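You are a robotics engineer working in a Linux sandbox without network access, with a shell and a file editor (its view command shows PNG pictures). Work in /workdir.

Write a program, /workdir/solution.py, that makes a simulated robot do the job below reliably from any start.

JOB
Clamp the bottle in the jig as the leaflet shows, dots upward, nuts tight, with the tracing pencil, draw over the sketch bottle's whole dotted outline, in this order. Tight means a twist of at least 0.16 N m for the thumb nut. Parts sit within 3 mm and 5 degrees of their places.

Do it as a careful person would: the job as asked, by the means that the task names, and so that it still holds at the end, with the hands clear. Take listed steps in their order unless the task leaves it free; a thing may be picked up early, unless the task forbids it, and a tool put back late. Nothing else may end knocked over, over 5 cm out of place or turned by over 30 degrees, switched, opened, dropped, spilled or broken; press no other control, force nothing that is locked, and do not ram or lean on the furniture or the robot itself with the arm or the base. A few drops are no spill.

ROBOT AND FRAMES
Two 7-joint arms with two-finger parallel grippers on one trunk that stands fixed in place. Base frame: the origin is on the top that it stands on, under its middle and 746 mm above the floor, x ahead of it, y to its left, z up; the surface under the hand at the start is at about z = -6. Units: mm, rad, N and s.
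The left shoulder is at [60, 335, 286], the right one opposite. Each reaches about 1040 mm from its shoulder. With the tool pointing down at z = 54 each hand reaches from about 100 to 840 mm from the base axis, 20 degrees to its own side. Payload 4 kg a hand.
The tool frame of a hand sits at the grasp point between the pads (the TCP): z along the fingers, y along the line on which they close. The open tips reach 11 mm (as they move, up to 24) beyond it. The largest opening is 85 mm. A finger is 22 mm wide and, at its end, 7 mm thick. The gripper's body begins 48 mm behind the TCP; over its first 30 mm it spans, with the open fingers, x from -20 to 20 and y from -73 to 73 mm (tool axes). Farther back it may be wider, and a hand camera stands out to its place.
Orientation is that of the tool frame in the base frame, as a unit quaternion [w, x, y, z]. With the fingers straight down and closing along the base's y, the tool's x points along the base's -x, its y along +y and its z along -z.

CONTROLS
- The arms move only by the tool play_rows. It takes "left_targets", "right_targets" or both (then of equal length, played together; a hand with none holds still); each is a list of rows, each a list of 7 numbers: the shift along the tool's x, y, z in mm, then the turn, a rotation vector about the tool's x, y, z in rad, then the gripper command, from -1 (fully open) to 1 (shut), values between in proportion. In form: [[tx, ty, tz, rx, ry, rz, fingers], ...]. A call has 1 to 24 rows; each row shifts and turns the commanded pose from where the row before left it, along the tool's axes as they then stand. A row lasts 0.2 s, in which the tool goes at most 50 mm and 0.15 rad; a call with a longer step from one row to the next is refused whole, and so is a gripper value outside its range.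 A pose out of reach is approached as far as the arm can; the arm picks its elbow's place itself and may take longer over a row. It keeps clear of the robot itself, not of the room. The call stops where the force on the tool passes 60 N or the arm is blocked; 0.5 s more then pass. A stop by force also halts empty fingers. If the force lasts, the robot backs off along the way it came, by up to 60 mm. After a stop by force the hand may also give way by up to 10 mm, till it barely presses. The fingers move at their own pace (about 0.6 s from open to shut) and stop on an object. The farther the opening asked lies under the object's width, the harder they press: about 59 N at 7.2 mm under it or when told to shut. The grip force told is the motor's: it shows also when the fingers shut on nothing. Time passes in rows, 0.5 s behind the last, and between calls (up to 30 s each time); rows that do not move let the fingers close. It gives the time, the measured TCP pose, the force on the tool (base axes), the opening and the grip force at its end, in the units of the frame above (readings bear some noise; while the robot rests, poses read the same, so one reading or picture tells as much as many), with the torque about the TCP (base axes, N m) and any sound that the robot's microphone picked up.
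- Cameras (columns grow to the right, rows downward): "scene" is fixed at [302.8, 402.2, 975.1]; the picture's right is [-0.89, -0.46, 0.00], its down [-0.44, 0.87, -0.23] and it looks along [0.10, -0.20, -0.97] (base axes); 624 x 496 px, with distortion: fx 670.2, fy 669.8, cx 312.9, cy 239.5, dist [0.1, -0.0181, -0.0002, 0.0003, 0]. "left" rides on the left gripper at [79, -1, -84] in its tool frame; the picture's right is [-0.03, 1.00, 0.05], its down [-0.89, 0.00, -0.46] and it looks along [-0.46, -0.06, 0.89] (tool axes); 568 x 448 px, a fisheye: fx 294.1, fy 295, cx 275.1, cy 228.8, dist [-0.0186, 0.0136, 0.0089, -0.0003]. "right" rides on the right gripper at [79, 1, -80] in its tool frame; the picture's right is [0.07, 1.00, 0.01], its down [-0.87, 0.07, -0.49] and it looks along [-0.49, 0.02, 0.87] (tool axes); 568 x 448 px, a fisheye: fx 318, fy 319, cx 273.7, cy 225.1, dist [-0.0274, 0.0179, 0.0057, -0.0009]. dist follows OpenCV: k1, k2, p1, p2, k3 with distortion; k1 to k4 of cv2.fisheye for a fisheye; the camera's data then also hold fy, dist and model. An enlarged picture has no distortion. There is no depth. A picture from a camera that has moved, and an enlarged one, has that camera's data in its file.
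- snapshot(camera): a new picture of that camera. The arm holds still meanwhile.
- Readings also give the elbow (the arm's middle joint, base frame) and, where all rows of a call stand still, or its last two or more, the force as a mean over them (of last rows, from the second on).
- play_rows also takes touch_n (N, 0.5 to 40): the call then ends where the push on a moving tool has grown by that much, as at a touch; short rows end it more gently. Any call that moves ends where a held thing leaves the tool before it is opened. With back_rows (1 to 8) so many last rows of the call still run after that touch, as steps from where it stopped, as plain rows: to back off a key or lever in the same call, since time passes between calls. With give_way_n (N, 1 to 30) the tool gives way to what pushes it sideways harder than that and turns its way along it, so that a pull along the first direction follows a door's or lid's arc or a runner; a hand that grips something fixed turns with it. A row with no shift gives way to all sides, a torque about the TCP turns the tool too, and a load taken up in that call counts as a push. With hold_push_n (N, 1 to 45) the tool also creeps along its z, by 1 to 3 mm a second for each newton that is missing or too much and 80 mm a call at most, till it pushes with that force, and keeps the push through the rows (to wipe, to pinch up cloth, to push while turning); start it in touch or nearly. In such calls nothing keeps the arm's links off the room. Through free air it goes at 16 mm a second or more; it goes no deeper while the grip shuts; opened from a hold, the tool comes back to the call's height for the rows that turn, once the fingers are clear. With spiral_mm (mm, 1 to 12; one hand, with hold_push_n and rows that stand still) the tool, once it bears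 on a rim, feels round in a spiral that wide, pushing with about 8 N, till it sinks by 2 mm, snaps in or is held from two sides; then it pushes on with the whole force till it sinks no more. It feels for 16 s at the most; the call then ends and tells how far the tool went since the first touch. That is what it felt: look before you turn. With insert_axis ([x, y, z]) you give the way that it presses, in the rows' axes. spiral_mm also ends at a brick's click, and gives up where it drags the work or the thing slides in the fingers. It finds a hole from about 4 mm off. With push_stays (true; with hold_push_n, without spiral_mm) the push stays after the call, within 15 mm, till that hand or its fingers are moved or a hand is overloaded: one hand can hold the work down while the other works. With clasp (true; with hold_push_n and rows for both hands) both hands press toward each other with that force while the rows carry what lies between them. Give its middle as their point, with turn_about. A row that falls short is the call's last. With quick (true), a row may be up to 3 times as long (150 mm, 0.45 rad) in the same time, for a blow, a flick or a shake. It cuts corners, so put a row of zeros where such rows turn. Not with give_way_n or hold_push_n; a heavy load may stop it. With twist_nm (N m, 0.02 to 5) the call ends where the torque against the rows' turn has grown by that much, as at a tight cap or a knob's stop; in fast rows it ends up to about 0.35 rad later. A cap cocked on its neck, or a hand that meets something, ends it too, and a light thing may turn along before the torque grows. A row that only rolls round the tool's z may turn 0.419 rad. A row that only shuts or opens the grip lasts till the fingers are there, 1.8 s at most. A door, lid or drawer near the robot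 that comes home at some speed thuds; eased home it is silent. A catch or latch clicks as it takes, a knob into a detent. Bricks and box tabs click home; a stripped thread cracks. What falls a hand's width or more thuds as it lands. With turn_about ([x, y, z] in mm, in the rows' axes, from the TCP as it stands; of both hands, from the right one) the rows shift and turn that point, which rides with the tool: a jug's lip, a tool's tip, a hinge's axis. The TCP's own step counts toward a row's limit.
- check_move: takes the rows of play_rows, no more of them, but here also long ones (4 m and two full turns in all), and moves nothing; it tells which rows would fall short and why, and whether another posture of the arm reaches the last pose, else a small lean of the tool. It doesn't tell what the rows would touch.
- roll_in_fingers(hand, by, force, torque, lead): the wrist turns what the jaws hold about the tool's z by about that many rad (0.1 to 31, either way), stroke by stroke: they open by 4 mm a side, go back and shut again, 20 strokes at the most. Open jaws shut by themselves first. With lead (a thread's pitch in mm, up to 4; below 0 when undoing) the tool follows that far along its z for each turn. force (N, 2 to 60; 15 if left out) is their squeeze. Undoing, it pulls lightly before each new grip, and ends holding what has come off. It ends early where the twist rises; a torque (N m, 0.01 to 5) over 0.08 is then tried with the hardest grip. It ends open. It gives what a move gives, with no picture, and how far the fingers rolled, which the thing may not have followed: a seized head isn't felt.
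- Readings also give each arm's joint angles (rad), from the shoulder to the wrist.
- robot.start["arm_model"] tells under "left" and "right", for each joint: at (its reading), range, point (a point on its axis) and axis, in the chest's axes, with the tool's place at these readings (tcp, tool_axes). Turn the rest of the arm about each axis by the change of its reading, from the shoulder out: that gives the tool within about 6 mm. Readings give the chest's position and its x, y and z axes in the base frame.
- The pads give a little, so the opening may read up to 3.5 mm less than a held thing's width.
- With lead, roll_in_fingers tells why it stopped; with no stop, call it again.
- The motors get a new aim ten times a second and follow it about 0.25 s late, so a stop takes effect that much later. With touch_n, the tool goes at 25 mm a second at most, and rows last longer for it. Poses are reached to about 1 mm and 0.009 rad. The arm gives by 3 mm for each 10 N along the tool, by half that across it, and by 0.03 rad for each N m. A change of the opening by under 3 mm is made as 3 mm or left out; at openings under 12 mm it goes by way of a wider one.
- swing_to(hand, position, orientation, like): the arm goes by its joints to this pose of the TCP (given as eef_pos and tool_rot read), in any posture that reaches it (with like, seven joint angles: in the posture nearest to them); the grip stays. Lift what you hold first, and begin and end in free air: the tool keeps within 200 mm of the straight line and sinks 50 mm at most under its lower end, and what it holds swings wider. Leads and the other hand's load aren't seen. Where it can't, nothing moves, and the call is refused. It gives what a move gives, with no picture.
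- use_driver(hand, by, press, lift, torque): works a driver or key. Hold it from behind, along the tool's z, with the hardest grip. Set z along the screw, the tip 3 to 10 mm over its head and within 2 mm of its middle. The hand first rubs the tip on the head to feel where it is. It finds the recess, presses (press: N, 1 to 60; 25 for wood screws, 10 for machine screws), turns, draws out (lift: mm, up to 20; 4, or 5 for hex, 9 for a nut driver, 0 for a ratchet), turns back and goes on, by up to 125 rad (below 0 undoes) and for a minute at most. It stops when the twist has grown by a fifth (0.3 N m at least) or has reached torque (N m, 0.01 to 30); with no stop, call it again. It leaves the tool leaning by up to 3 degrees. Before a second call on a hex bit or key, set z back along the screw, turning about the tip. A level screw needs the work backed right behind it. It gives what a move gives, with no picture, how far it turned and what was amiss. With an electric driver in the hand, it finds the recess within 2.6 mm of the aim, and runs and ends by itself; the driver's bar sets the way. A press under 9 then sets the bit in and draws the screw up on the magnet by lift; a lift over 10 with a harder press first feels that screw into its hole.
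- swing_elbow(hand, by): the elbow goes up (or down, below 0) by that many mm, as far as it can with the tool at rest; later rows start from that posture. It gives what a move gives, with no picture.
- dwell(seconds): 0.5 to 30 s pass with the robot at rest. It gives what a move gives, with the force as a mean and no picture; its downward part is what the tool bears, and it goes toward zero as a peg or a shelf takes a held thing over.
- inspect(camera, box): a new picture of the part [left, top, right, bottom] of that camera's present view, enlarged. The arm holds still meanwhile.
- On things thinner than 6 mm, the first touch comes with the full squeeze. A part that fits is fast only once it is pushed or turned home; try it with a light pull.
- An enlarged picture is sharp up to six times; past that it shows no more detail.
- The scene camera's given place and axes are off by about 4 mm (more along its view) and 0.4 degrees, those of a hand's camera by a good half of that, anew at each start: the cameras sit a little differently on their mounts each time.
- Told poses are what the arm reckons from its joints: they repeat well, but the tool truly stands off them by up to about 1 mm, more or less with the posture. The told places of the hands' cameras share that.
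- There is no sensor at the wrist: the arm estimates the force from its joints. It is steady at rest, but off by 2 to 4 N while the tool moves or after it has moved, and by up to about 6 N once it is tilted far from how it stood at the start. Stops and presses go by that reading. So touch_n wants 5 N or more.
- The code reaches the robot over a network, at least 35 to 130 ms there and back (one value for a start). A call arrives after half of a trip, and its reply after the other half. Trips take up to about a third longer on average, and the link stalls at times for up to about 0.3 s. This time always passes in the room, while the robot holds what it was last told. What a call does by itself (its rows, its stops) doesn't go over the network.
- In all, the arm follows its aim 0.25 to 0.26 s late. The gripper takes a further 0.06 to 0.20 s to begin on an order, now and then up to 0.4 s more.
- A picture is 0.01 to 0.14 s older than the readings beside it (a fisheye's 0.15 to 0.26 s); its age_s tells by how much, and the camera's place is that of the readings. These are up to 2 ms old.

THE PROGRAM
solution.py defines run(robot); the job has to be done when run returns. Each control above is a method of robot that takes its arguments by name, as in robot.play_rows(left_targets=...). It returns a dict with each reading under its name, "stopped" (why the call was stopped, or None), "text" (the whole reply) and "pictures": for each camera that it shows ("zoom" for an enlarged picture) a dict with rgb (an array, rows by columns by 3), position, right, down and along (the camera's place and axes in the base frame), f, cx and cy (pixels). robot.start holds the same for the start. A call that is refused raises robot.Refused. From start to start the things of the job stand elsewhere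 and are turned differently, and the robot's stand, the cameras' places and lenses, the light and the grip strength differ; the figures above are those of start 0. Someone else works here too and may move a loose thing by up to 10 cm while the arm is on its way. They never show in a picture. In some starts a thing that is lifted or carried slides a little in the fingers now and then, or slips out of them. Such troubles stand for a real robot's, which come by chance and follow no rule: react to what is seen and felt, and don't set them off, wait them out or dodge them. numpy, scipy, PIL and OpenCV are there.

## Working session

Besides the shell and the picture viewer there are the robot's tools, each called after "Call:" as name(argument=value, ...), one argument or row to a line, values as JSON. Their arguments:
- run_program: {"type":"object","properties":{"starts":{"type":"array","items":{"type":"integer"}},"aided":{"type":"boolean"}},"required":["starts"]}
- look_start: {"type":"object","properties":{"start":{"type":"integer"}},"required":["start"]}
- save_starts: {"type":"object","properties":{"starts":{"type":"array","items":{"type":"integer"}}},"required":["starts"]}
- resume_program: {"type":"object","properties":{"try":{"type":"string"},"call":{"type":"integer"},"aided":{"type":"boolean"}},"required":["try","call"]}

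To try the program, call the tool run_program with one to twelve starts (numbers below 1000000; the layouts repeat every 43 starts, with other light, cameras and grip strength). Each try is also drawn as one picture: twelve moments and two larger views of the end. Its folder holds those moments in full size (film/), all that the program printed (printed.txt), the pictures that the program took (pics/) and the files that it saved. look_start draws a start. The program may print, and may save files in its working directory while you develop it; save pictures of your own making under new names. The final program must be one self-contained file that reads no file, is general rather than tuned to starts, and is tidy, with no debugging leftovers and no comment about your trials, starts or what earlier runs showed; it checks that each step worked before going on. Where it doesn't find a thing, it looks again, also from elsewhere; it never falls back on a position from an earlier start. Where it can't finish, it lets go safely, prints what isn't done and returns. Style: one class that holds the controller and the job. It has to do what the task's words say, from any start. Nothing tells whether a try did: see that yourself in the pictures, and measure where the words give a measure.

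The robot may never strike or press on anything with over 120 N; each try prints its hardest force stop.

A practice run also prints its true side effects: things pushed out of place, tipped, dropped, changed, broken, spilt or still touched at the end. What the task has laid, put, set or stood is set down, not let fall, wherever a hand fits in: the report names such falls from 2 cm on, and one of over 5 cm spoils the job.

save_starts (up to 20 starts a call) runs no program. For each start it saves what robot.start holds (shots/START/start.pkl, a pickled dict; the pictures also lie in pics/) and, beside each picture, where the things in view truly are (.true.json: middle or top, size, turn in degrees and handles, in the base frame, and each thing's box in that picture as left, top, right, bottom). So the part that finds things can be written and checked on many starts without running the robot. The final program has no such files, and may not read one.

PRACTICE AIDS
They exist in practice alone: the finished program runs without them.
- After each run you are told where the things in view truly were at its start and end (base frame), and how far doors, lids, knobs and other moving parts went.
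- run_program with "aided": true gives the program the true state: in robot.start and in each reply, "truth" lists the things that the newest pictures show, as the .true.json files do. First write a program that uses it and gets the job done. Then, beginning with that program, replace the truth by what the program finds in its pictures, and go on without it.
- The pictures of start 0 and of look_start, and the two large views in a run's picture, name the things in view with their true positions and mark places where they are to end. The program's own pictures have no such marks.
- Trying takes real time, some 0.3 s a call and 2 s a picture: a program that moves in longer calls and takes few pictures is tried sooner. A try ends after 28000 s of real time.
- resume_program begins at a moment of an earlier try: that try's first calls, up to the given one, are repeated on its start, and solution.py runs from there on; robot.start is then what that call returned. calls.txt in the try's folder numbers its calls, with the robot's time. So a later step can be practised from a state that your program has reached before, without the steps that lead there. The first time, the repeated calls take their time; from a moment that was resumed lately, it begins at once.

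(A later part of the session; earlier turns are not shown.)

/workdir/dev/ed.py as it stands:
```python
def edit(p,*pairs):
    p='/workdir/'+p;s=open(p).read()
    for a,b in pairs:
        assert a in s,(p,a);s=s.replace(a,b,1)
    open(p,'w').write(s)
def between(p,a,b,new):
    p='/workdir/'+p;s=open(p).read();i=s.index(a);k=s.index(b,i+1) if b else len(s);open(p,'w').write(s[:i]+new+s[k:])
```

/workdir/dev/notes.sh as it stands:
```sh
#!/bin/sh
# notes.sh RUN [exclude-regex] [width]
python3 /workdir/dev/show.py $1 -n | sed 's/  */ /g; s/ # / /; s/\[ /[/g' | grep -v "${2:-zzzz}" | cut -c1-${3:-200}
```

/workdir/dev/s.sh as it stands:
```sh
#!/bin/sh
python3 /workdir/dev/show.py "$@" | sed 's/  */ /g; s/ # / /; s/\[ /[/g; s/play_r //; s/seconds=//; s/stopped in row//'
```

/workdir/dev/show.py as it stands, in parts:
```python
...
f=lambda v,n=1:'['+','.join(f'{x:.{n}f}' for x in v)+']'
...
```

View /tmp/m.png

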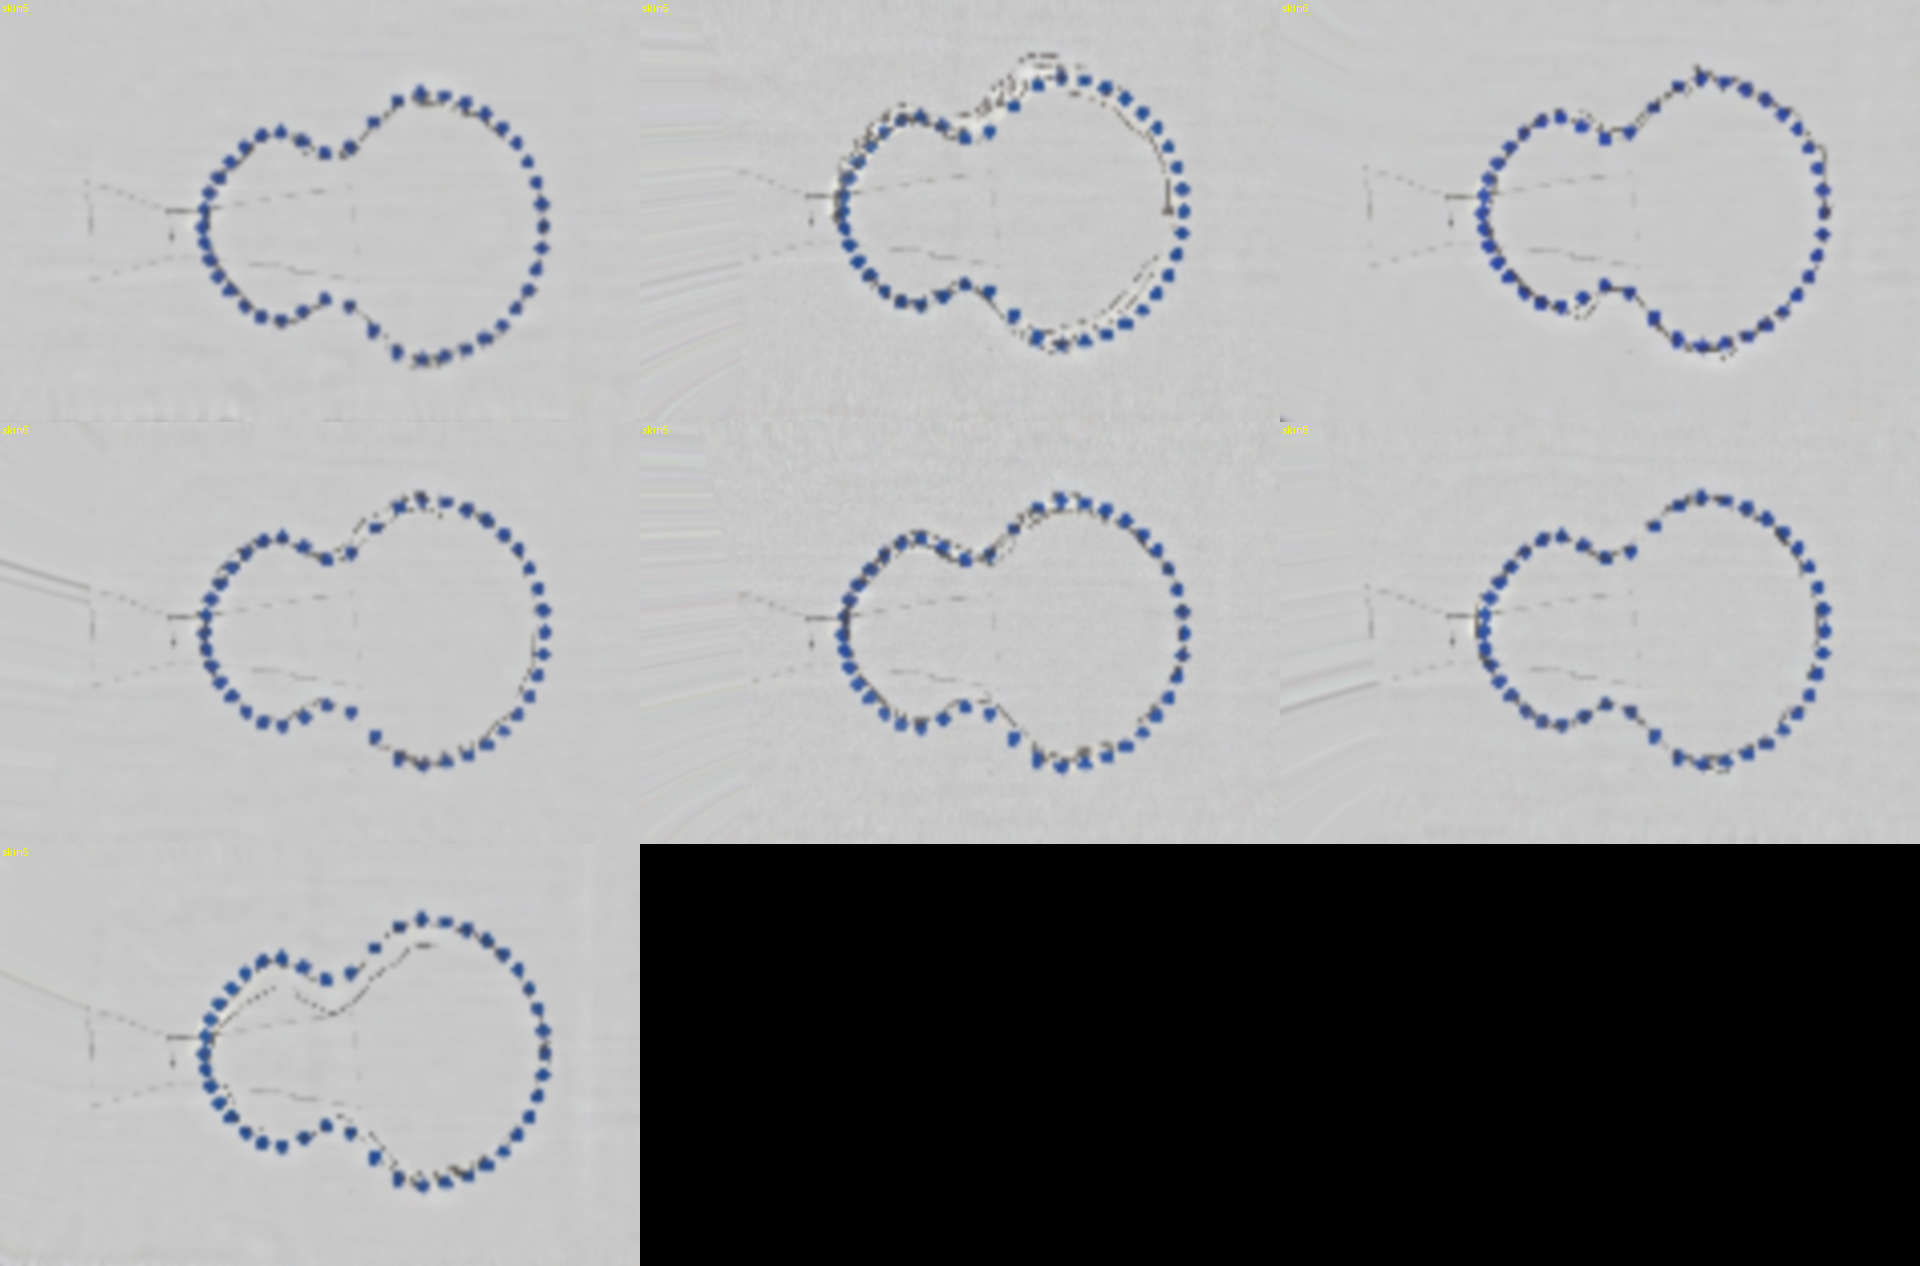

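```bash
cd /workdir/dev; ./s.sh 039_start291 322 346 -t | cut -c1-190; ./s.sh 039_start262 335 354 -t | cut -c1-190
```

```text
322 nut 0.4460555356266949 [-65.01 37. 91.61]
323 l t412.2 [352.2,-197.4,180.5] F[0.9,-0.9,0.0] o36.3/0 T[-0.14,0.18,0.10]
324 l touch_n=10.0 t415.6 [352.0,-197.7,126.0] F[1.6,1.2,1.2] o36.3/0 T[-0.26,0.29,-0.05]
325 l touch_n=10.0 t417.5 [351.4,-197.8,104.5] F[-1.8,1.0,0.7] o36.3/0 T[0.03,-0.36,0.07]
326 l t418.3 [351.5,-197.8,104.5] F[-1.8,1.1,0.6] o36.3/0 T[0.01,-0.33,0.03]
327 dwell l 0.5 t419.4 [351.5,-197.8,104.5] F[-1.9,1.1,0.6] o36.3/0 T[0.03,-0.33,0.05]
328 l t421.8 [351.3,-197.5,104.1] F[-1.5,-2.8,0.8] o36.3/0 T[0.43,-0.20,-0.10]
329 r t423.0 [-127.7,-738.1,245.2] F[0.2,-2.3,-1.6] o0.0/54 T[0.39,0.07,0.03]
330 r t426.2 [228.6,-702.8,210.2] F[-0.3,-2.2,-1.2] o0.0/54 T[0.39,-0.01,-0.06]
331 r t429.2 [447.4,-339.4,189.5] F[-1.2,-1.9,-0.3] o0.0/53 T[0.27,-0.10,-0.22]
332 r touch_n=10 t432.9 [427.0,-321.0,117.1] F[0.1,-2.2,-0.1] o0.0/53 T[0.36,-0.07,-0.05]
333 r touch_n=8 t434.8 [428.8,-321.5,103.8] F[-1.5,0.3,0.6] o0.0/54 T[0.00,-0.21,-0.15] STOP: 5 (right hand): the force on the tool changed by as much as was asked; the commanded pose now li
334 r t436.0 [428.9,-321.7,103.1] F[-4.0,-1.9,11.9] o0.0/58 T[0.19,-0.40,-0.25]
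334 hold [-4. -1.9 11.9] [1.92 -1.37 -2.36]
335 l t436.8 [351.4,-197.5,104.8] F[-1.3,-3.0,2.5] o36.3/0 T[0.46,-0.19,-0.12]
336 l t439.2 [351.4,-196.8,103.9] F[-0.1,-0.1,-0.5] o36.3/0 T[-0.07,-0.05,0.06]
337 l t440.9 [353.4,-196.0,105.2] F[1.2,1.7,1.4] o27.5/64 T[0.07,-0.10,1.16]
338 l t441.9 [351.6,-197.7,103.9] F[-1.1,-2.2,-0.7] o36.1/0 T[0.32,-0.23,0.17]
339 l t444.4 [352.2,-198.0,105.1] F[1.5,-3.2,0.3] o35.6/0 T[0.13,-0.11,0.07]
340 r t446.2 [426.1,-319.6,117.6] F[1.1,-1.2,-0.5] o0.0/53 T[0.15,0.18,-0.02]
341 r t449.9 [383.0,-533.7,197.5] F[-1.8,-0.9,0.5] o0.0/53 T[-0.02,-0.22,-0.10]
342 r t453.7 [32.5,-769.0,226.7] F[-0.6,-1.4,-0.4] o0.0/54 T[0.23,-0.01,-0.06]
343 r t456.3 [-127.9,-740.4,244.2] F[-0.5,-1.1,-1.4] o0.0/53 T[0.04,0.04,-0.07]
344 swing_ r by=10.0 t457.8 [-127.7,-740.7,243.9] F[0.0,-0.7,-0.7] o0.0/53 T[0.01,0.10,-0.01]
344 TROUBLE the first thumb nut isn't between the fingers
345 dwell r 0.5 t458.9 [-127.7,-740.6,243.8] F[0.0,-0.7,-0.7] o0.0/54 T[0.02,0.11,-0.02]
345 saved trouble1.pkl
346 dwell r 1.5 t461.0 [-127.7,-740.6,243.9] F[0.1,-0.6,-0.7] o0.0/54 T[0.01,0.11,-0.01]
335 swing_ l by=10.0 t401.7 [287.6,-158.5,104.3] F[0.9,-1.5,-1.8] o36.5/0 T[0.28,0.23,-0.01]
336 r t402.8 [49.5,-649.5,240.1] F[1.6,0.0,-0.1] o0.0/44 T[0.04,0.19,-0.13]
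337 r t406.5 [316.6,-460.5,198.6] F[0.1,-1.1,0.7] o0.0/45 T[-0.01,0.16,-0.10]
338 r t408.8 [366.9,-310.7,191.1] F[-0.1,-0.2,-0.5] o0.0/45 T[0.00,0.20,-0.04]
339 r touch_n=10 t412.5 [349.7,-288.8,118.0] F[1.5,0.3,0.8] o0.0/45 T[-0.13,0.31,0.08]
340 r touch_n=8 t414.3 [349.9,-289.5,101.9] F[-0.9,0.6,3.7] o0.0/45 T[-0.20,-0.02,0.02] STOP: 5 (right hand): the force on the tool changed by as much as was asked; the commanded pose now li
341 r t415.4 [350.6,-289.5,101.1] F[-1.0,-0.5,17.8] o0.0/47 T[-0.33,-0.06,0.05]
341 hold [-1. -0.5 17.8] [1.44 -0.58 -4.23]
342 l t416.2 [288.1,-158.1,104.8] F[0.9,-1.2,-0.5] o36.5/0 T[0.26,0.24,-0.02]
343 l t418.5 [288.1,-158.0,104.4] F[1.7,-2.5,-0.6] o36.5/0 T[0.51,0.25,-0.09]
344 l t419.9 [288.4,-158.1,105.0] F[1.5,-1.4,2.4] o23.7/33 T[0.41,0.26,-0.07]
345 l twist_nm=0.7 t424.0 [289.0,-157.4,104.4] F[0.3,1.6,1.8] o23.7/32 T[0.21,-0.03,-0.06]
346 l t425.6 [289.0,-157.3,104.4] F[0.2,-1.6,-1.1] o36.5/0 T[0.32,-0.04,-0.07]
347 l t429.7 [287.6,-158.9,104.5] F[-0.9,-0.8,-2.3] o36.5/0 T[0.05,0.13,-0.18]
348 l t430.6 [288.2,-158.5,105.3] F[0.6,-1.4,0.1] o19.5/0 T[0.06,0.21,-0.15]
349 l t431.8 [288.2,-158.7,104.1] F[0.2,-0.2,-1.3] o36.5/0 T[0.05,0.02,-0.11]
350 l t434.1 [287.9,-155.4,104.1] F[0.6,3.0,0.9] o36.8/1 T[0.30,0.36,0.07]
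351 r t435.8 [349.1,-287.5,117.1] F[0.6,0.4,0.4] o0.0/45 T[-0.03,0.29,-0.18]
352 r t439.5 [298.4,-490.6,201.7] F[1.0,0.3,-0.3] o0.0/44 T[-0.01,0.36,-0.09]
353 r t443.0 [49.8,-649.7,242.0] F[1.3,-0.5,0.3] o0.0/45 T[0.00,0.20,0.06]
353 TROUBLE the first thumb nut isn't between the fingers
354 dwell r 0.5 t444.0 [49.9,-649.6,241.9] F[1.4,-0.5,0.3] o0.0/45 T[0.00,0.21,0.06]
354 saved trouble1.pkl
```

```bash
cd /workdir/dev && for a in "291 312 450" "262 318 400" "259 400 520"; do set -- $a; echo == $1; ./notes.sh 039_start$1 | awk -v a=$2 -v b=$3 '$1>=a && $1<=b' | grep -E "sight|screw|nut|hold|TROUB" | cut -c1-120; done; ./s.sh 039_start291 395 420 -t | cut -c1-120
```

```text
== 291
313 sight jig base 1.0 [0.02 0.04 0.01] [0. 0. -0.02]
314 nut 0.7886598284891134 [-65. -37.02 93.16]
314 STEP tightening the first thumb nut 402
315 screw left 26.88 9 [74.3 0. 112.89]
319 sight jig base 0.91 [-0.31 -0.98 -1.32] [0. -0. -0.07]
321 sight jig base 0.91 [0.02 -0.03 0.01] [0. -0. -0.01]
322 nut 0.4460555356266949 [-65.01 37. 91.61]
334 hold [-4. -1.9 11.9] [1.92 -1.37 -2.36]
344 TROUBLE the first thumb nut isn't between the fingers
347 STEP tightening the first thumb nut 463
347 screw left 19.979999999999997 9 [74.3 0. 112.89]
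351 sight jig base 0.01 [10.86 1.18 0.68] [0. -0. -0.09]
374 TROUBLE the jig has moved
376 STEP tightening the first thumb nut 510
376 screw left 19.979999999999997 9 [74.39 0.35 112.89]
384 sight jig base 0.96 [1.18 0.53 -0.04] [0. -0. -0.17]
386 sight jig base 0.92 [-0.06 -0.02 -0.02] [0. 0. -0.04]
387 nut 0.7559754625819012 [-65. 36.99 92.96]
414 hold [-1.8 -0.7 14.4] [2.47 -1.61 -3.31]
422 TROUBLE the first thumb nut isn't between the fingers
425 STEP tightening the first thumb nut 586
425 screw left 10.020408232618703 9 [74.3 -0. 112.89]
432 sight jig base 0.79 [9.1 -0.79 0.9 ] [0. -0. 0.53]
434 sight jig base 0.89 [0.07 -0.07 -0.02] [0. -0. -0.]
435 nut 0.9427527679228448 [-64.98 37.01 90.15]
== 262
341 hold [-1. -0.5 17.8] [1.44 -0.58 -4.23]
353 TROUBLE the first thumb nut isn't between the fingers
356 STEP tightening the first thumb nut 448
356 screw left 19.979999999999997 9 [74.3 -0. 112.89]
360 sight jig base 0.27 [6.28 -4.13 -3.12] [-0. 0. 0.88]
377 TROUBLE the jig has moved
379 STEP tightening the first thumb nut 481
379 screw left 21.18 9 [74.39 0.35 112.89]
390 sight jig base 0.76 [1.18 -1.42 0.8 ] [0. 0. 0.]
392 sight jig base 0.79 [-0.02 0.03 0.04] [-0. 0. -0.03]
393 nut 0.9895592367306267 [-65.01 37.01 91.72]
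== 259
403 sight jig base 0.92 [0.46 -0.04 0.18] [0. -0. 0.06]
405 sight jig base 0.94 [0.02 0.01 0.03] [-0. -0. 0.02]
406 nut 0.8708504188783897 [-65. -37.01 91.21]
406 STEP tightening the first thumb nut 542
407 screw right 16.174997184885925 9 [84.86 -5.69 108.79]
411 sight jig base 0.93 [0.47 0.48 -0.34] [0. -0. -0.09]
413 sight jig base 0.93 [-0.02 0.04 0.01] [0. -0. -0.01]
414 nut 0.9118906115712334 [-65.01 37. 91.56]
431 hold [4.3 4.2 16.4] [1.01 1.75 -4.33]
452 TROUBLE the first thumb nut isn't between the fingers
455 STEP tightening the first thumb nut 635
455 screw right 8.316945548116884 9 [82.32 -4.23 111.51]
460 sight jig base 0.14 [-11.33 8.17 -2.28] [-0. -0. -2.39]
507 TROUBLE the jig has moved
509 STEP tightening the first thumb nut 736
509 screw left 8.823007827336358 9 [73.51 -2.58 111.33]
395 dwell l 0.5 t539.5 [338.1,-182.3,104.4] F[-0.8,-1.1,-0.7] o35.6/0 T[0.07,-0.27,-0.10]
396 l t540.4 [339.2,-181.8,106.8] F[-1.5,-1.4,-1.5] o35.6/0 T[0.16,-0.34,-0.10]
397 l t541.2 [338.0,-182.5,105.5] F[-0.9,-1.4,-1.5] o35.6/0 T[0.14,-0.30,-0.12]
398 dwell l 0.5 t542.3 [338.0,-182.5,105.5] F[-0.9,-1.3,-1.3] o35.6/0 T[0.13,-0.31,-0.09]
399 l t543.1 [339.4,-182.0,106.7] F[-1.1,-0.8,-1.4] o36.1/0 T[0.01,-0.37,-0.11]
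400 l t543.9 [338.4,-183.4,104.7] F[-0.6,0.6,-1.3] o35.6/0 T[-0.15,-0.28,-0.04]
401 dwell l 0.5 t545.1 [338.5,-183.4,104.9] F[-0.6,0.7,-1.2] o35.6/0 T[-0.17,-0.25,-0.07]
402 l t545.9 [339.4,-181.8,107.3] F[-2.0,-0.4,-1.0] o35.6/0 T[-0.01,-0.58,0.00]
403 l t546.7 [338.6,-182.2,105.3] F[-1.1,-0.8,0.4] o36.1/0 T[0.12,-0.35,0.02]
404 dwell l 0.5 t547.8 [338.7,-182.2,105.5] F[-1.1,-0.8,0.5] o35.6/0 T[0.13,-0.38,0.02]
405 l t548.6 [339.7,-182.0,107.5] F[-1.7,0.1,-0.1] o35.6/0 T[0.09,-0.39,0.03]
406 l t549.5 [337.5,-182.4,105.3] F[-1.4,0.1,0.9] o35.6/0 T[0.10,-0.35,0.12]
407 l t552.0 [338.1,-182.7,104.3] F[-0.3,-2.3,-0.3] o35.6/0 T[0.37,-0.17,-0.03]
408 swing_ l by=10.0 t552.9 [338.4,-182.7,104.5] F[-0.4,-2.3,-0.2] o35.6/0 T[0.37,-0.17,-0.05]
409 r t553.7 [114.4,-644.1,242.5] F[1.4,-2.1,-1.9] o0.0/53 T[0.32,0.17,-0.10]
410 r t557.5 [388.7,-409.8,195.6] F[-0.6,-0.7,-1.4] o0.0/54 T[0.08,-0.08,-0.04]
411 r t559.5 [423.1,-333.0,191.1] F[-1.0,-2.1,0.1] o0.0/54 T[0.37,-0.20,-0.06]
412 r touch_n=10 t563.2 [415.0,-306.2,118.1] F[0.1,-2.0,-0.2] o0.0/54 T[0.30,0.04,-0.09]
413 r touch_n=8 t565.1 [415.0,-306.4,104.0] F[-0.8,-1.7,1.3] o0.0/54 T[0.25,-0.10,-0.21] STOP: 5 (right hand): the force
414 r t566.3 [416.2,-307.2,102.8] F[-1.8,-0.7,14.4] o0.0/54 T[-0.04,-0.14,-0.20]
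414 hold [-1.8 -0.7 14.4] [2.47 -1.61 -3.31]
415 l t567.1 [338.4,-182.7,104.6] F[-0.5,-2.1,-0.2] o35.6/0 T[0.35,-0.19,-0.04]
416 l t569.5 [333.1,-178.9,103.0] F[-8.2,8.9,0.4] o35.6/0 T[0.16,0.07,-0.35]
417 l t570.8 [332.7,-180.0,104.5] F[-9.3,8.2,3.2] o18.7/1 T[0.09,0.00,-0.24]
418 l t571.8 [335.1,-178.2,103.5] F[-6.6,9.4,1.6] o36.1/0 T[0.07,-0.08,-0.17]
419 l t574.2 [341.0,-184.2,106.2] F[3.0,-0.6,-0.5] o36.1/1 T[0.14,0.03,0.01]
420 r t576.0 [414.2,-305.1,117.7] F[-0.3,-1.1,-2.7] o0.0/54 T[0.31,0.03,-0.14]
```

```bash
cd /workdir/dev && cat spy.py | head -50; cat show.py
```

```text
import json,time,os,glob,numpy as np
class Spy:
    """dev-only proxy: logs every call, its reply and the picture file it made"""
    def __init__(s,robot):
        s._r=robot;s.start=robot.start;s.Refused=robot.Refused;s._f=open('spy.jsonl','w');s._n=0;s._t=time.time();s.truth=robot.start.get('truth')
        s._log('start',{},robot.start)
    def _log(s,name,kw,r):
        d={k:v for k,v in r.items() if k not in('pictures',)}
        if 'left_eef_pos' in d:d.pop('text',None)
        if r.get('truth'):s.truth=r['truth']
        if r.get('pictures'):
            fs=sorted(glob.glob('pics/*.png'),key=lambda f:int(f[5:].split('_')[0]))
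            if fs:
                d['file']=fs[-1]
                for p in r['pictures'].values():p['file']=fs[-1]
        s._f.write(json.dumps({'n':s._n,'real':round(time.time()-s._t,1),'call':name,'kw':kw,'r':d},default=lambda o:o.tolist() if hasattr(o,'tolist') else str(o))+'\n');s._f.flush()
    def note(s,*a):
        s._f.write(json.dumps({'n':s._n,'note':' '.join(str(x) for x in a)})+'\n');s._f.flush()
    def __getattr__(s,name):
        f=getattr(s._r,name)
        def g(**kw):
            s._n+=1
            try:r=f(**kw)
            except s._r.Refused as e:
                s._log(name,kw,{'refused':str(e)});raise
            s._log(name,kw,r);return r
        return g
import sys,json,glob,os,numpy as np
# show.py rundir [from to] [-n notes only] [-j joints]
a=[x for x in sys.argv[1:] if not x.startswith('-')]
d=a[0] if os.path.isdir(a[0]) else min(glob.glob('/workdir/runs/'+a[0]+'*'),key=len)
lo,hi=(int(a[1]),int(a[2])) if len(a)>2 else (0,1e9)
std={'stopped','time','truth','taken','file','chest position','chest axes','arm_model','text'}
f=lambda v,n=1:'['+','.join(f'{x:.{n}f}' for x in v)+']'
for l in open(d+'/spy.jsonl'):
    e=json.loads(l)
    if not lo<=e['n']<=hi:continue
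    if 'note' in e:print(e['n'],'#',e['note']);continue
    r=e['r'];kw=e['kw']
    ex={k:v for k,v in r.items() if k not in std and not k.startswith(('left_','right_')) and 'joints allow' not in k}
    if '-n' in sys.argv and (e['call']=='check_move' or not r.get('refused')):continue
    if e['call'] in('inspect','snapshot') and not r.get('refused'):
        if '-p' in sys.argv:print(e['n'],r.get('file'),kw['camera'])
        continue
    h=kw.get('hand') or ('left' if 'left_targets' in kw else 'right' if 'right_targets' in kw else None) or globals().get('h') or 'left'
    s=f"{e['n']} {e['call'][:6]} {h[0]} "+' '.join(f'{k}={v}' for k,v in kw.items() if k not in('hand','left_targets','right_targets','orientation','like','position'))
    if h+'_eef_pos' in r:
        s+=f" t{r['time']} {f(r[h+'_eef_pos'])} F{f(r[h+'_wrist_force'])} o{r[h+'_opening']}/{r[h+'_finger_force']:.0f}"
        if '-j' in sys.argv:s+=' q'+f(r[h+'_joint angles'],2)
        if '-t' in sys.argv:s+=' T'+f(r[h+'_torque'],2)
        if '-q' in sys.argv:s+=' '+f(r[h+'_tool_rot'],3)
    if r.get('stopped'):s+=' STOP:'+str(r['stopped'])
    if ex:s+=' '+str(ex)
    print(s)
```

```bash
cd /workdir/dev && python3 - <<'E'
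from ed import *
edit('dev/show.py',("        if '-j' in","        o='left' if h=='right' else 'right'\n        if '-o' in sys.argv:s+=' | '+f(r[o+'_eef_pos'])+' F'+f(r[o+'_wrist_force'])\n        if '-j' in"))
E
./s.sh 039_start262 341 351 -o | cut -c1-150; ./s.sh 039_start259 428 450 -o | cut -c1-150; ls ../runs/039_start262/ ../runs/039_start262/film; ./s.sh 039_start291 318 322 -p;  ./s.sh 039_start291 349 352 -p; ./s.sh 039_start291 386 387 -p; ./s.sh 039_start291 432 435 -p
```

```text
341 r t415.4 [350.6,-289.5,101.1] F[-1.0,-0.5,17.8] o0.0/47 | [288.1,-158.1,104.7] F[0.7,-1.3,-0.8]
341 hold [-1. -0.5 17.8] [1.44 -0.58 -4.23]
342 l t416.2 [288.1,-158.1,104.8] F[0.9,-1.2,-0.5] o36.5/0 | [350.8,-289.4,101.0] F[-1.0,-0.3,18.2]
343 l t418.5 [288.1,-158.0,104.4] F[1.7,-2.5,-0.6] o36.5/0 | [351.1,-289.2,100.5] F[0.0,0.1,17.5]
344 l t419.9 [288.4,-158.1,105.0] F[1.5,-1.4,2.4] o23.7/33 | [351.1,-289.2,100.6] F[-0.4,0.3,17.8]
345 l twist_nm=0.7 t424.0 [289.0,-157.4,104.4] F[0.3,1.6,1.8] o23.7/32 | [351.1,-288.8,100.7] F[-0.3,1.1,18.2]
346 l t425.6 [289.0,-157.3,104.4] F[0.2,-1.6,-1.1] o36.5/0 | [351.4,-289.2,100.5] F[-0.3,0.4,17.3]
347 l t429.7 [287.6,-158.9,104.5] F[-0.9,-0.8,-2.3] o36.5/0 | [352.3,-290.0,101.4] F[2.6,-1.3,18.2]
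348 l t430.6 [288.2,-158.5,105.3] F[0.6,-1.4,0.1] o19.5/0 | [351.9,-288.7,101.4] F[2.3,0.6,17.4]
349 l t431.8 [288.2,-158.7,104.1] F[0.2,-0.2,-1.3] o36.5/0 | [352.1,-289.1,101.3] F[2.2,0.2,17.3]
350 l t434.1 [287.9,-155.4,104.1] F[0.6,3.0,0.9] o36.8/1 | [352.1,-289.6,101.3] F[1.5,-0.8,17.6]
351 r t435.8 [349.1,-287.5,117.1] F[0.6,0.4,0.4] o0.0/45 | [288.3,-157.8,104.4] F[0.9,0.3,0.0]
428 swing_ l by=10.0 t571.9 [239.9,75.5,170.7] F[2.9,0.7,-1.7] o0.0/33 | [133.4,-98.2,103.3] F[0.6,-1.1,3.1]
429 l touch_n=10 t575.5 [207.2,39.6,111.7] F[2.9,0.1,-1.9] o0.0/32 | [133.4,-98.2,103.4] F[0.4,-1.2,2.9]
430 l touch_n=8 t577.4 [207.5,39.9,96.6] F[2.0,-0.8,-0.3] o0.0/32 | [133.4,-98.2,103.4] F[0.5,-1.0,2.8] STOP: 5 (left hand): the force on the tool cha
431 l t578.5 [207.7,40.8,95.8] F[4.3,4.2,16.4] o0.0/32 | [133.4,-98.2,103.4] F[0.4,-0.9,2.9]
431 hold [4.3 4.2 16.4] [1.01 1.75 -4.33]
432 r t579.3 [133.4,-98.2,103.4] F[0.5,-1.0,3.0] o36.5/0 | [207.7,40.8,95.7] F[4.4,4.3,16.1]
433 r t581.6 [133.3,-98.0,103.3] F[-0.2,0.3,3.2] o36.5/0 | [207.8,41.1,95.5] F[4.2,3.8,16.1]
434 r t582.6 [132.9,-98.6,103.5] F[-2.4,0.8,3.3] o23.5/20 | [207.7,40.9,95.6] F[4.0,3.1,16.8]
435 r twist_nm=0.7 t586.8 [135.5,-99.3,102.9] F[7.1,-4.6,6.0] o23.2/20 | [207.7,40.7,95.7] F[3.8,2.6,17.0]
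436 r t588.3 [135.5,-99.3,102.9] F[0.7,-1.4,2.9] o36.5/0 | [207.7,41.0,95.5] F[4.1,3.1,17.0]
437 r t592.5 [133.8,-98.1,103.5] F[1.0,-1.1,1.6] o36.5/0 | [207.8,41.0,95.4] F[3.9,3.0,17.2]
438 r t593.6 [133.0,-99.0,103.6] F[0.7,-1.0,1.8] o23.5/20 | [207.7,40.7,95.5] F[3.1,3.7,17.1]
439 r twist_nm=0.7 t597.8 [134.8,-99.7,103.1] F[6.7,-1.5,4.7] o23.5/19 | [207.7,40.5,95.7] F[3.0,3.2,17.4]
440 r t599.4 [134.8,-99.7,103.1] F[2.8,1.0,1.6] o36.5/0 | [207.8,40.8,95.5] F[2.5,4.2,17.3]
441 r t603.5 [133.2,-98.6,103.3] F[1.5,0.8,3.0] o36.5/0 | [207.8,40.9,95.4] F[2.6,4.6,16.8]
442 r t604.6 [132.9,-98.8,103.5] F[0.4,1.0,4.1] o23.5/18 | [207.8,40.7,95.5] F[2.2,3.5,17.2]
443 r twist_nm=0.7 t608.8 [135.3,-99.5,103.1] F[4.2,-2.7,4.9] o23.5/17 | [207.7,40.4,95.6] F[2.2,2.8,17.3]
444 r t610.2 [135.3,-99.6,103.1] F[1.2,0.1,1.5] o35.5/0 | [207.8,40.9,95.4] F[2.8,4.0,17.1]
445 r t614.3 [133.3,-98.9,103.1] F[1.1,0.8,0.4] o35.5/0 | [208.2,43.5,95.2] F[3.9,10.4,15.9]
446 r t615.3 [134.7,-98.6,103.5] F[3.0,0.4,1.4] o18.8/0 | [208.1,43.0,95.2] F[3.4,8.1,15.3]
447 r t616.2 [133.5,-98.5,103.5] F[0.5,0.7,1.3] o36.0/0 | [208.0,42.6,95.2] F[3.3,7.3,15.3]
448 r t618.6 [129.8,-105.3,102.6] F[-7.5,-9.5,4.4] o36.8/2 | [207.5,41.8,95.1] F[2.9,5.2,14.5]
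449 l t620.3 [206.8,39.6,111.5] F[0.6,-1.1,-4.0] o0.0/33 | [133.3,-99.7,103.1] F[-0.6,-4.5,1.4]
450 l t624.0 [265.2,278.1,172.5] F[2.8,-0.6,-0.7] o0.0/32 | [133.3,-99.7,103.1] F[-0.6,-4.5,1.3]
../runs/039_start262/:
calls.txt
end.pkl
film
film.png
fit.pkl
pics
printed.txt
skin1.png
skin2.png
skin3.png
skin4.png
skin5.png
solution.py
spy.jsonl
tig.pkl
tra.pkl
trouble1.pkl
trouble2.pkl

../runs/039_start262/film:
00_0s.png
01_48s.png
02_96s.png
03_158s.png
04_244s.png
05_379s.png
06_526s.png
07_689s.png
08_851s.png
09_1049s.png
10_1290s.png
11_1569s.png
318 dwell l 0.7 t409.1 [352.2,-197.5,180.5] F[0.9,-0.9,0.0] o44.4/0
319 pics/359_zoom.png left
319 sight jig base 0.91 [-0.31 -0.98 -1.32] [0. -0. -0.07]
320 dwell l 0.7 t410.7 [352.2,-197.5,180.5] F[0.9,-0.9,0.0] o44.4/0
321 pics/361_zoom.png left
321 sight jig base 0.91 [0.02 -0.03 0.01] [0. -0. -0.01]
322 pics/362_zoom.png left
322 nut 0.4460555356266949 [-65.01 37. 91.61]
349 l t465.2 [351.5,-197.2,179.1] F[0.1,-1.3,-1.6] o44.0/0
350 dwell l 0.7 t466.5 [351.5,-197.1,178.7] F[0.0,-1.2,-1.5] o43.6/0
351 pics/394_zoom.png left
351 sight jig base 0.01 [10.86 1.18 0.68] [0. -0. -0.09]
352 l t472.6 [310.4,155.1,360.6] F[-0.2,-1.0,-0.5] o43.6/0
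386 pics/431_zoom.png left
386 sight jig base 0.92 [-0.06 -0.02 -0.02] [0. 0. -0.04]
387 pics/432_zoom.png left
387 nut 0.7559754625819012 [-65. 36.99 92.96]
432 pics/479_zoom.png left
432 sight jig base 0.79 [9.1 -0.79 0.9 ] [0. -0. 0.53]
433 dwell l 0.7 t599.3 [337.8,-183.2,179.4] F[-2.5,0.1,-1.8] o44.0/0
434 pics/481_zoom.png left
434 sight jig base 0.89 [0.07 -0.07 -0.02] [0. -0. -0.]
435 pics/482_zoom.png left
435 nut 0.9427527679228448 [-64.98 37.01 90.15]
```

```bash
cd /workdir/dev && ./s.sh 039_start276 186 203 -j | cut -c1-170; ./s.sh 039_start294 126 150 -j | cut -c1-190
```

```text
186 l t249.7 [324.6,259.1,147.1] F[0.3,0.5,0.0] o62.5/0 q[0.45,0.17,0.20,2.29,-0.04,0.68,-0.90]
187 dwell l 0.7 t251.0 [324.6,259.1,146.7] F[0.3,0.5,0.0] o62.5/0 q[0.45,0.17,0.20,2.29,-0.04,0.68,-0.90]
188 sight jig base 0.78 [0.97 0.52 -0.53] [0. -0. 0.27]
189 dwell l 0.7 t252.5 [324.6,259.1,146.7] F[0.3,0.6,0.1] o62.5/0 q[0.45,0.17,0.20,2.29,-0.04,0.68,-0.90]
190 sight jig base 0.78 [0.01 0. 0.04] [0. -0. -0.01]
191 sight sketch bottle 0.94 [1.88 -0.58 1.33] [-0. 0.13 -0.22]
191 STEP turning the dots upward 252
192 l t254.6 [258.6,220.9,215.9] F[2.0,2.2,-0.1] o62.5/0 q[0.58,-0.07,0.07,2.25,0.01,0.96,-1.03]
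193 dwell l 0.5 t255.6 [258.9,221.1,215.7] F[1.8,2.1,-0.1] o62.5/0 q[0.58,-0.07,0.07,2.25,0.01,0.96,-1.03]
194 dwell l 0.7 t256.9 [258.9,221.1,215.7] F[1.8,2.2,-0.2] o62.5/0 q[0.58,-0.07,0.07,2.25,0.01,0.96,-1.03]
195 sight jig base 0.92 [0.56 0.27 1.04] [0. -0. 0.07]
196 dwell l 0.7 t258.3 [258.9,221.1,215.7] F[1.8,2.2,-0.1] o62.5/0 q[0.58,-0.07,0.07,2.25,0.01,0.96,-1.03]
197 sight jig base 0.89 [-0.01 -0.04 -0.11] [0. -0. -0.]
198 sight sketch bottle 0.95 [1.43 -0.46 1.05] [-0. -0. -0.28]
199 skin pics/232_zoom.png
199 bottle 44 0.1 -3.4
200 r t261.2 [-145.2,-206.3,374.9] F[-2.3,-1.0,0.2] o65.9/0 q[1.75,-0.22,-0.63,1.78,-0.13,1.54,1.54]
200 TROUBLE there is no clear way for the right hand
201 dwell r 0.5 t263.3 [-145.2,-206.2,374.9] F[-2.5,-1.0,0.4] o65.9/0 q[1.75,-0.22,-0.63,1.78,-0.13,1.54,1.54]
201 saved trouble1.pkl
202 dwell r 1.5 t265.4 [-145.2,-206.3,374.9] F[-2.6,-1.0,0.0] o65.9/0 q[1.75,-0.22,-0.63,1.78,-0.13,1.54,1.54]
202 STEP turning the dots upward 265
203 l t266.3 [258.8,221.1,217.4] F[0.5,0.9,-0.7] o62.5/0 q[0.58,-0.08,0.08,2.25,0.00,0.97,-1.02]
126 l hold_push_n=8.0 spiral_mm=1.5 insert_axis=[0.2134542237505686, 0.0030889034392790546, 0.9769481833948949] t154.2 [295.2,278.4,55.2] F[0.2,0.6,1.3] o22.0/89 q[0.18,0.51,-0.03,2.29,0.00,
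126 left -0.052165746524124756 [0.2 0.6 1.3]
127 l t155.2 [295.2,278.4,55.2] F[0.5,0.3,0.2] o31.6/0 q[0.18,0.51,-0.03,2.29,0.00,0.56,-0.06]
128 l t157.6 [295.4,278.4,140.3] F[-0.9,-0.1,-1.0] o31.6/0 q[0.17,0.28,-0.03,2.20,-0.00,0.88,-0.05]
129 dwell l 0.7 t159.0 [295.1,278.4,140.3] F[-1.2,-0.2,-0.6] o31.6/0 q[0.17,0.28,-0.03,2.20,-0.00,0.88,-0.05]
130 sight jig base 0.86 [-0.73 0.08 0.33] [0. 0. 0.29]
131 dwell l 0.7 t160.6 [295.2,278.4,140.4] F[-1.2,0.0,-0.6] o32.0/0 q[0.17,0.28,-0.03,2.20,-0.00,0.88,-0.05]
132 sight jig base 0.84 [0.01 -0.1 -0. ] [0. 0. 0.]
133 sight neck chock 0.79 [-1.77 -0.46 -1.54] [-0.09 0.61 -0.5 ]
133 STEP fitting the sketch bottle 161
133 plan sketch bottle 27.0 right 20
134 r t162.2 [201.0,-425.5,445.2] F[1.1,-1.5,1.7] o72.4/0 q[-0.25,-0.35,0.19,1.68,0.07,1.80,-0.15]
135 r t166.0 [219.6,-136.4,233.8] F[1.3,-0.7,1.1] o72.0/0 q[0.23,-0.04,-0.62,2.14,-0.02,1.02,-0.62]
136 r t167.8 [136.3,-68.1,129.6] F[-0.4,-0.4,-0.2] o72.0/0 q[0.68,0.31,-0.73,2.29,0.34,0.65,-1.22]
137 swing_ r by=10.0 t169.2 [136.5,-68.2,129.7] F[0.4,-1.0,-1.4] o72.0/0 q[0.90,0.26,-0.46,2.29,0.19,0.63,-1.05]
138 dwell r 0.7 t170.5 [136.5,-68.2,129.7] F[0.5,-1.1,-1.5] o72.0/0 q[0.90,0.26,-0.46,2.29,0.19,0.63,-1.05]
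139 sight sketch bottle 0.96 [-0.7 1.65 1.37] [-0. -0. -0.13]
140 dwell r 0.7 t172.1 [136.5,-68.2,129.7] F[0.5,-1.1,-1.6] o72.0/0 q[0.90,0.26,-0.46,2.29,0.19,0.63,-1.05]
141 sight sketch bottle 0.96 [-0. -0.01 -0.03] [0. -0. 0.]
142 r touch_n=10.0 t175.4 [137.3,-69.4,85.5] F[0.6,1.1,0.4] o72.0/0 q[0.99,0.38,-0.36,2.36,0.31,0.45,-1.17]
143 r touch_n=10.0 t179.2 [137.1,-67.9,41.3] F[1.0,0.6,-0.2] o72.0/0 q[1.12,0.51,-0.21,2.40,0.42,0.26,-1.26]
144 r t180.1 [136.8,-69.0,40.9] F[0.5,-0.1,0.1] o72.0/0 q[1.12,0.51,-0.21,2.41,0.42,0.26,-1.27]
145 dwell r 0.5 t181.2 [136.8,-68.9,41.0] F[0.5,0.0,0.2] o72.4/0 q[1.12,0.51,-0.21,2.41,0.42,0.26,-1.27]
146 r t182.9 [136.8,-68.9,41.0] F[0.7,0.0,1.5] o52.4/89 q[1.12,0.51,-0.21,2.41,0.42,0.26,-1.26]
147 dwell r 0.5 t184.1 [136.8,-68.9,41.0] F[0.9,0.3,0.3] o52.4/88 q[1.12,0.51,-0.21,2.41,0.42,0.26,-1.26]
148 r t186.3 [137.0,-68.7,86.9] F[0.1,0.8,-2.2] o52.4/88 q[0.99,0.37,-0.36,2.36,0.30,0.45,-1.16]
148 TROUBLE there is no clear way for the right hand
149 dwell r 0.5 t187.4 [136.9,-68.8,86.5] F[0.2,0.8,-2.3] o52.4/88 q[0.99,0.37,-0.36,2.36,0.30,0.45,-1.16]
149 saved trouble1.pkl
150 dwell r 1.5 t189.6 [136.9,-68.8,86.6] F[0.1,0.7,-2.2] o52.4/89 q[0.99,0.37,-0.36,2.36,0.30,0.45,-1.16]
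```

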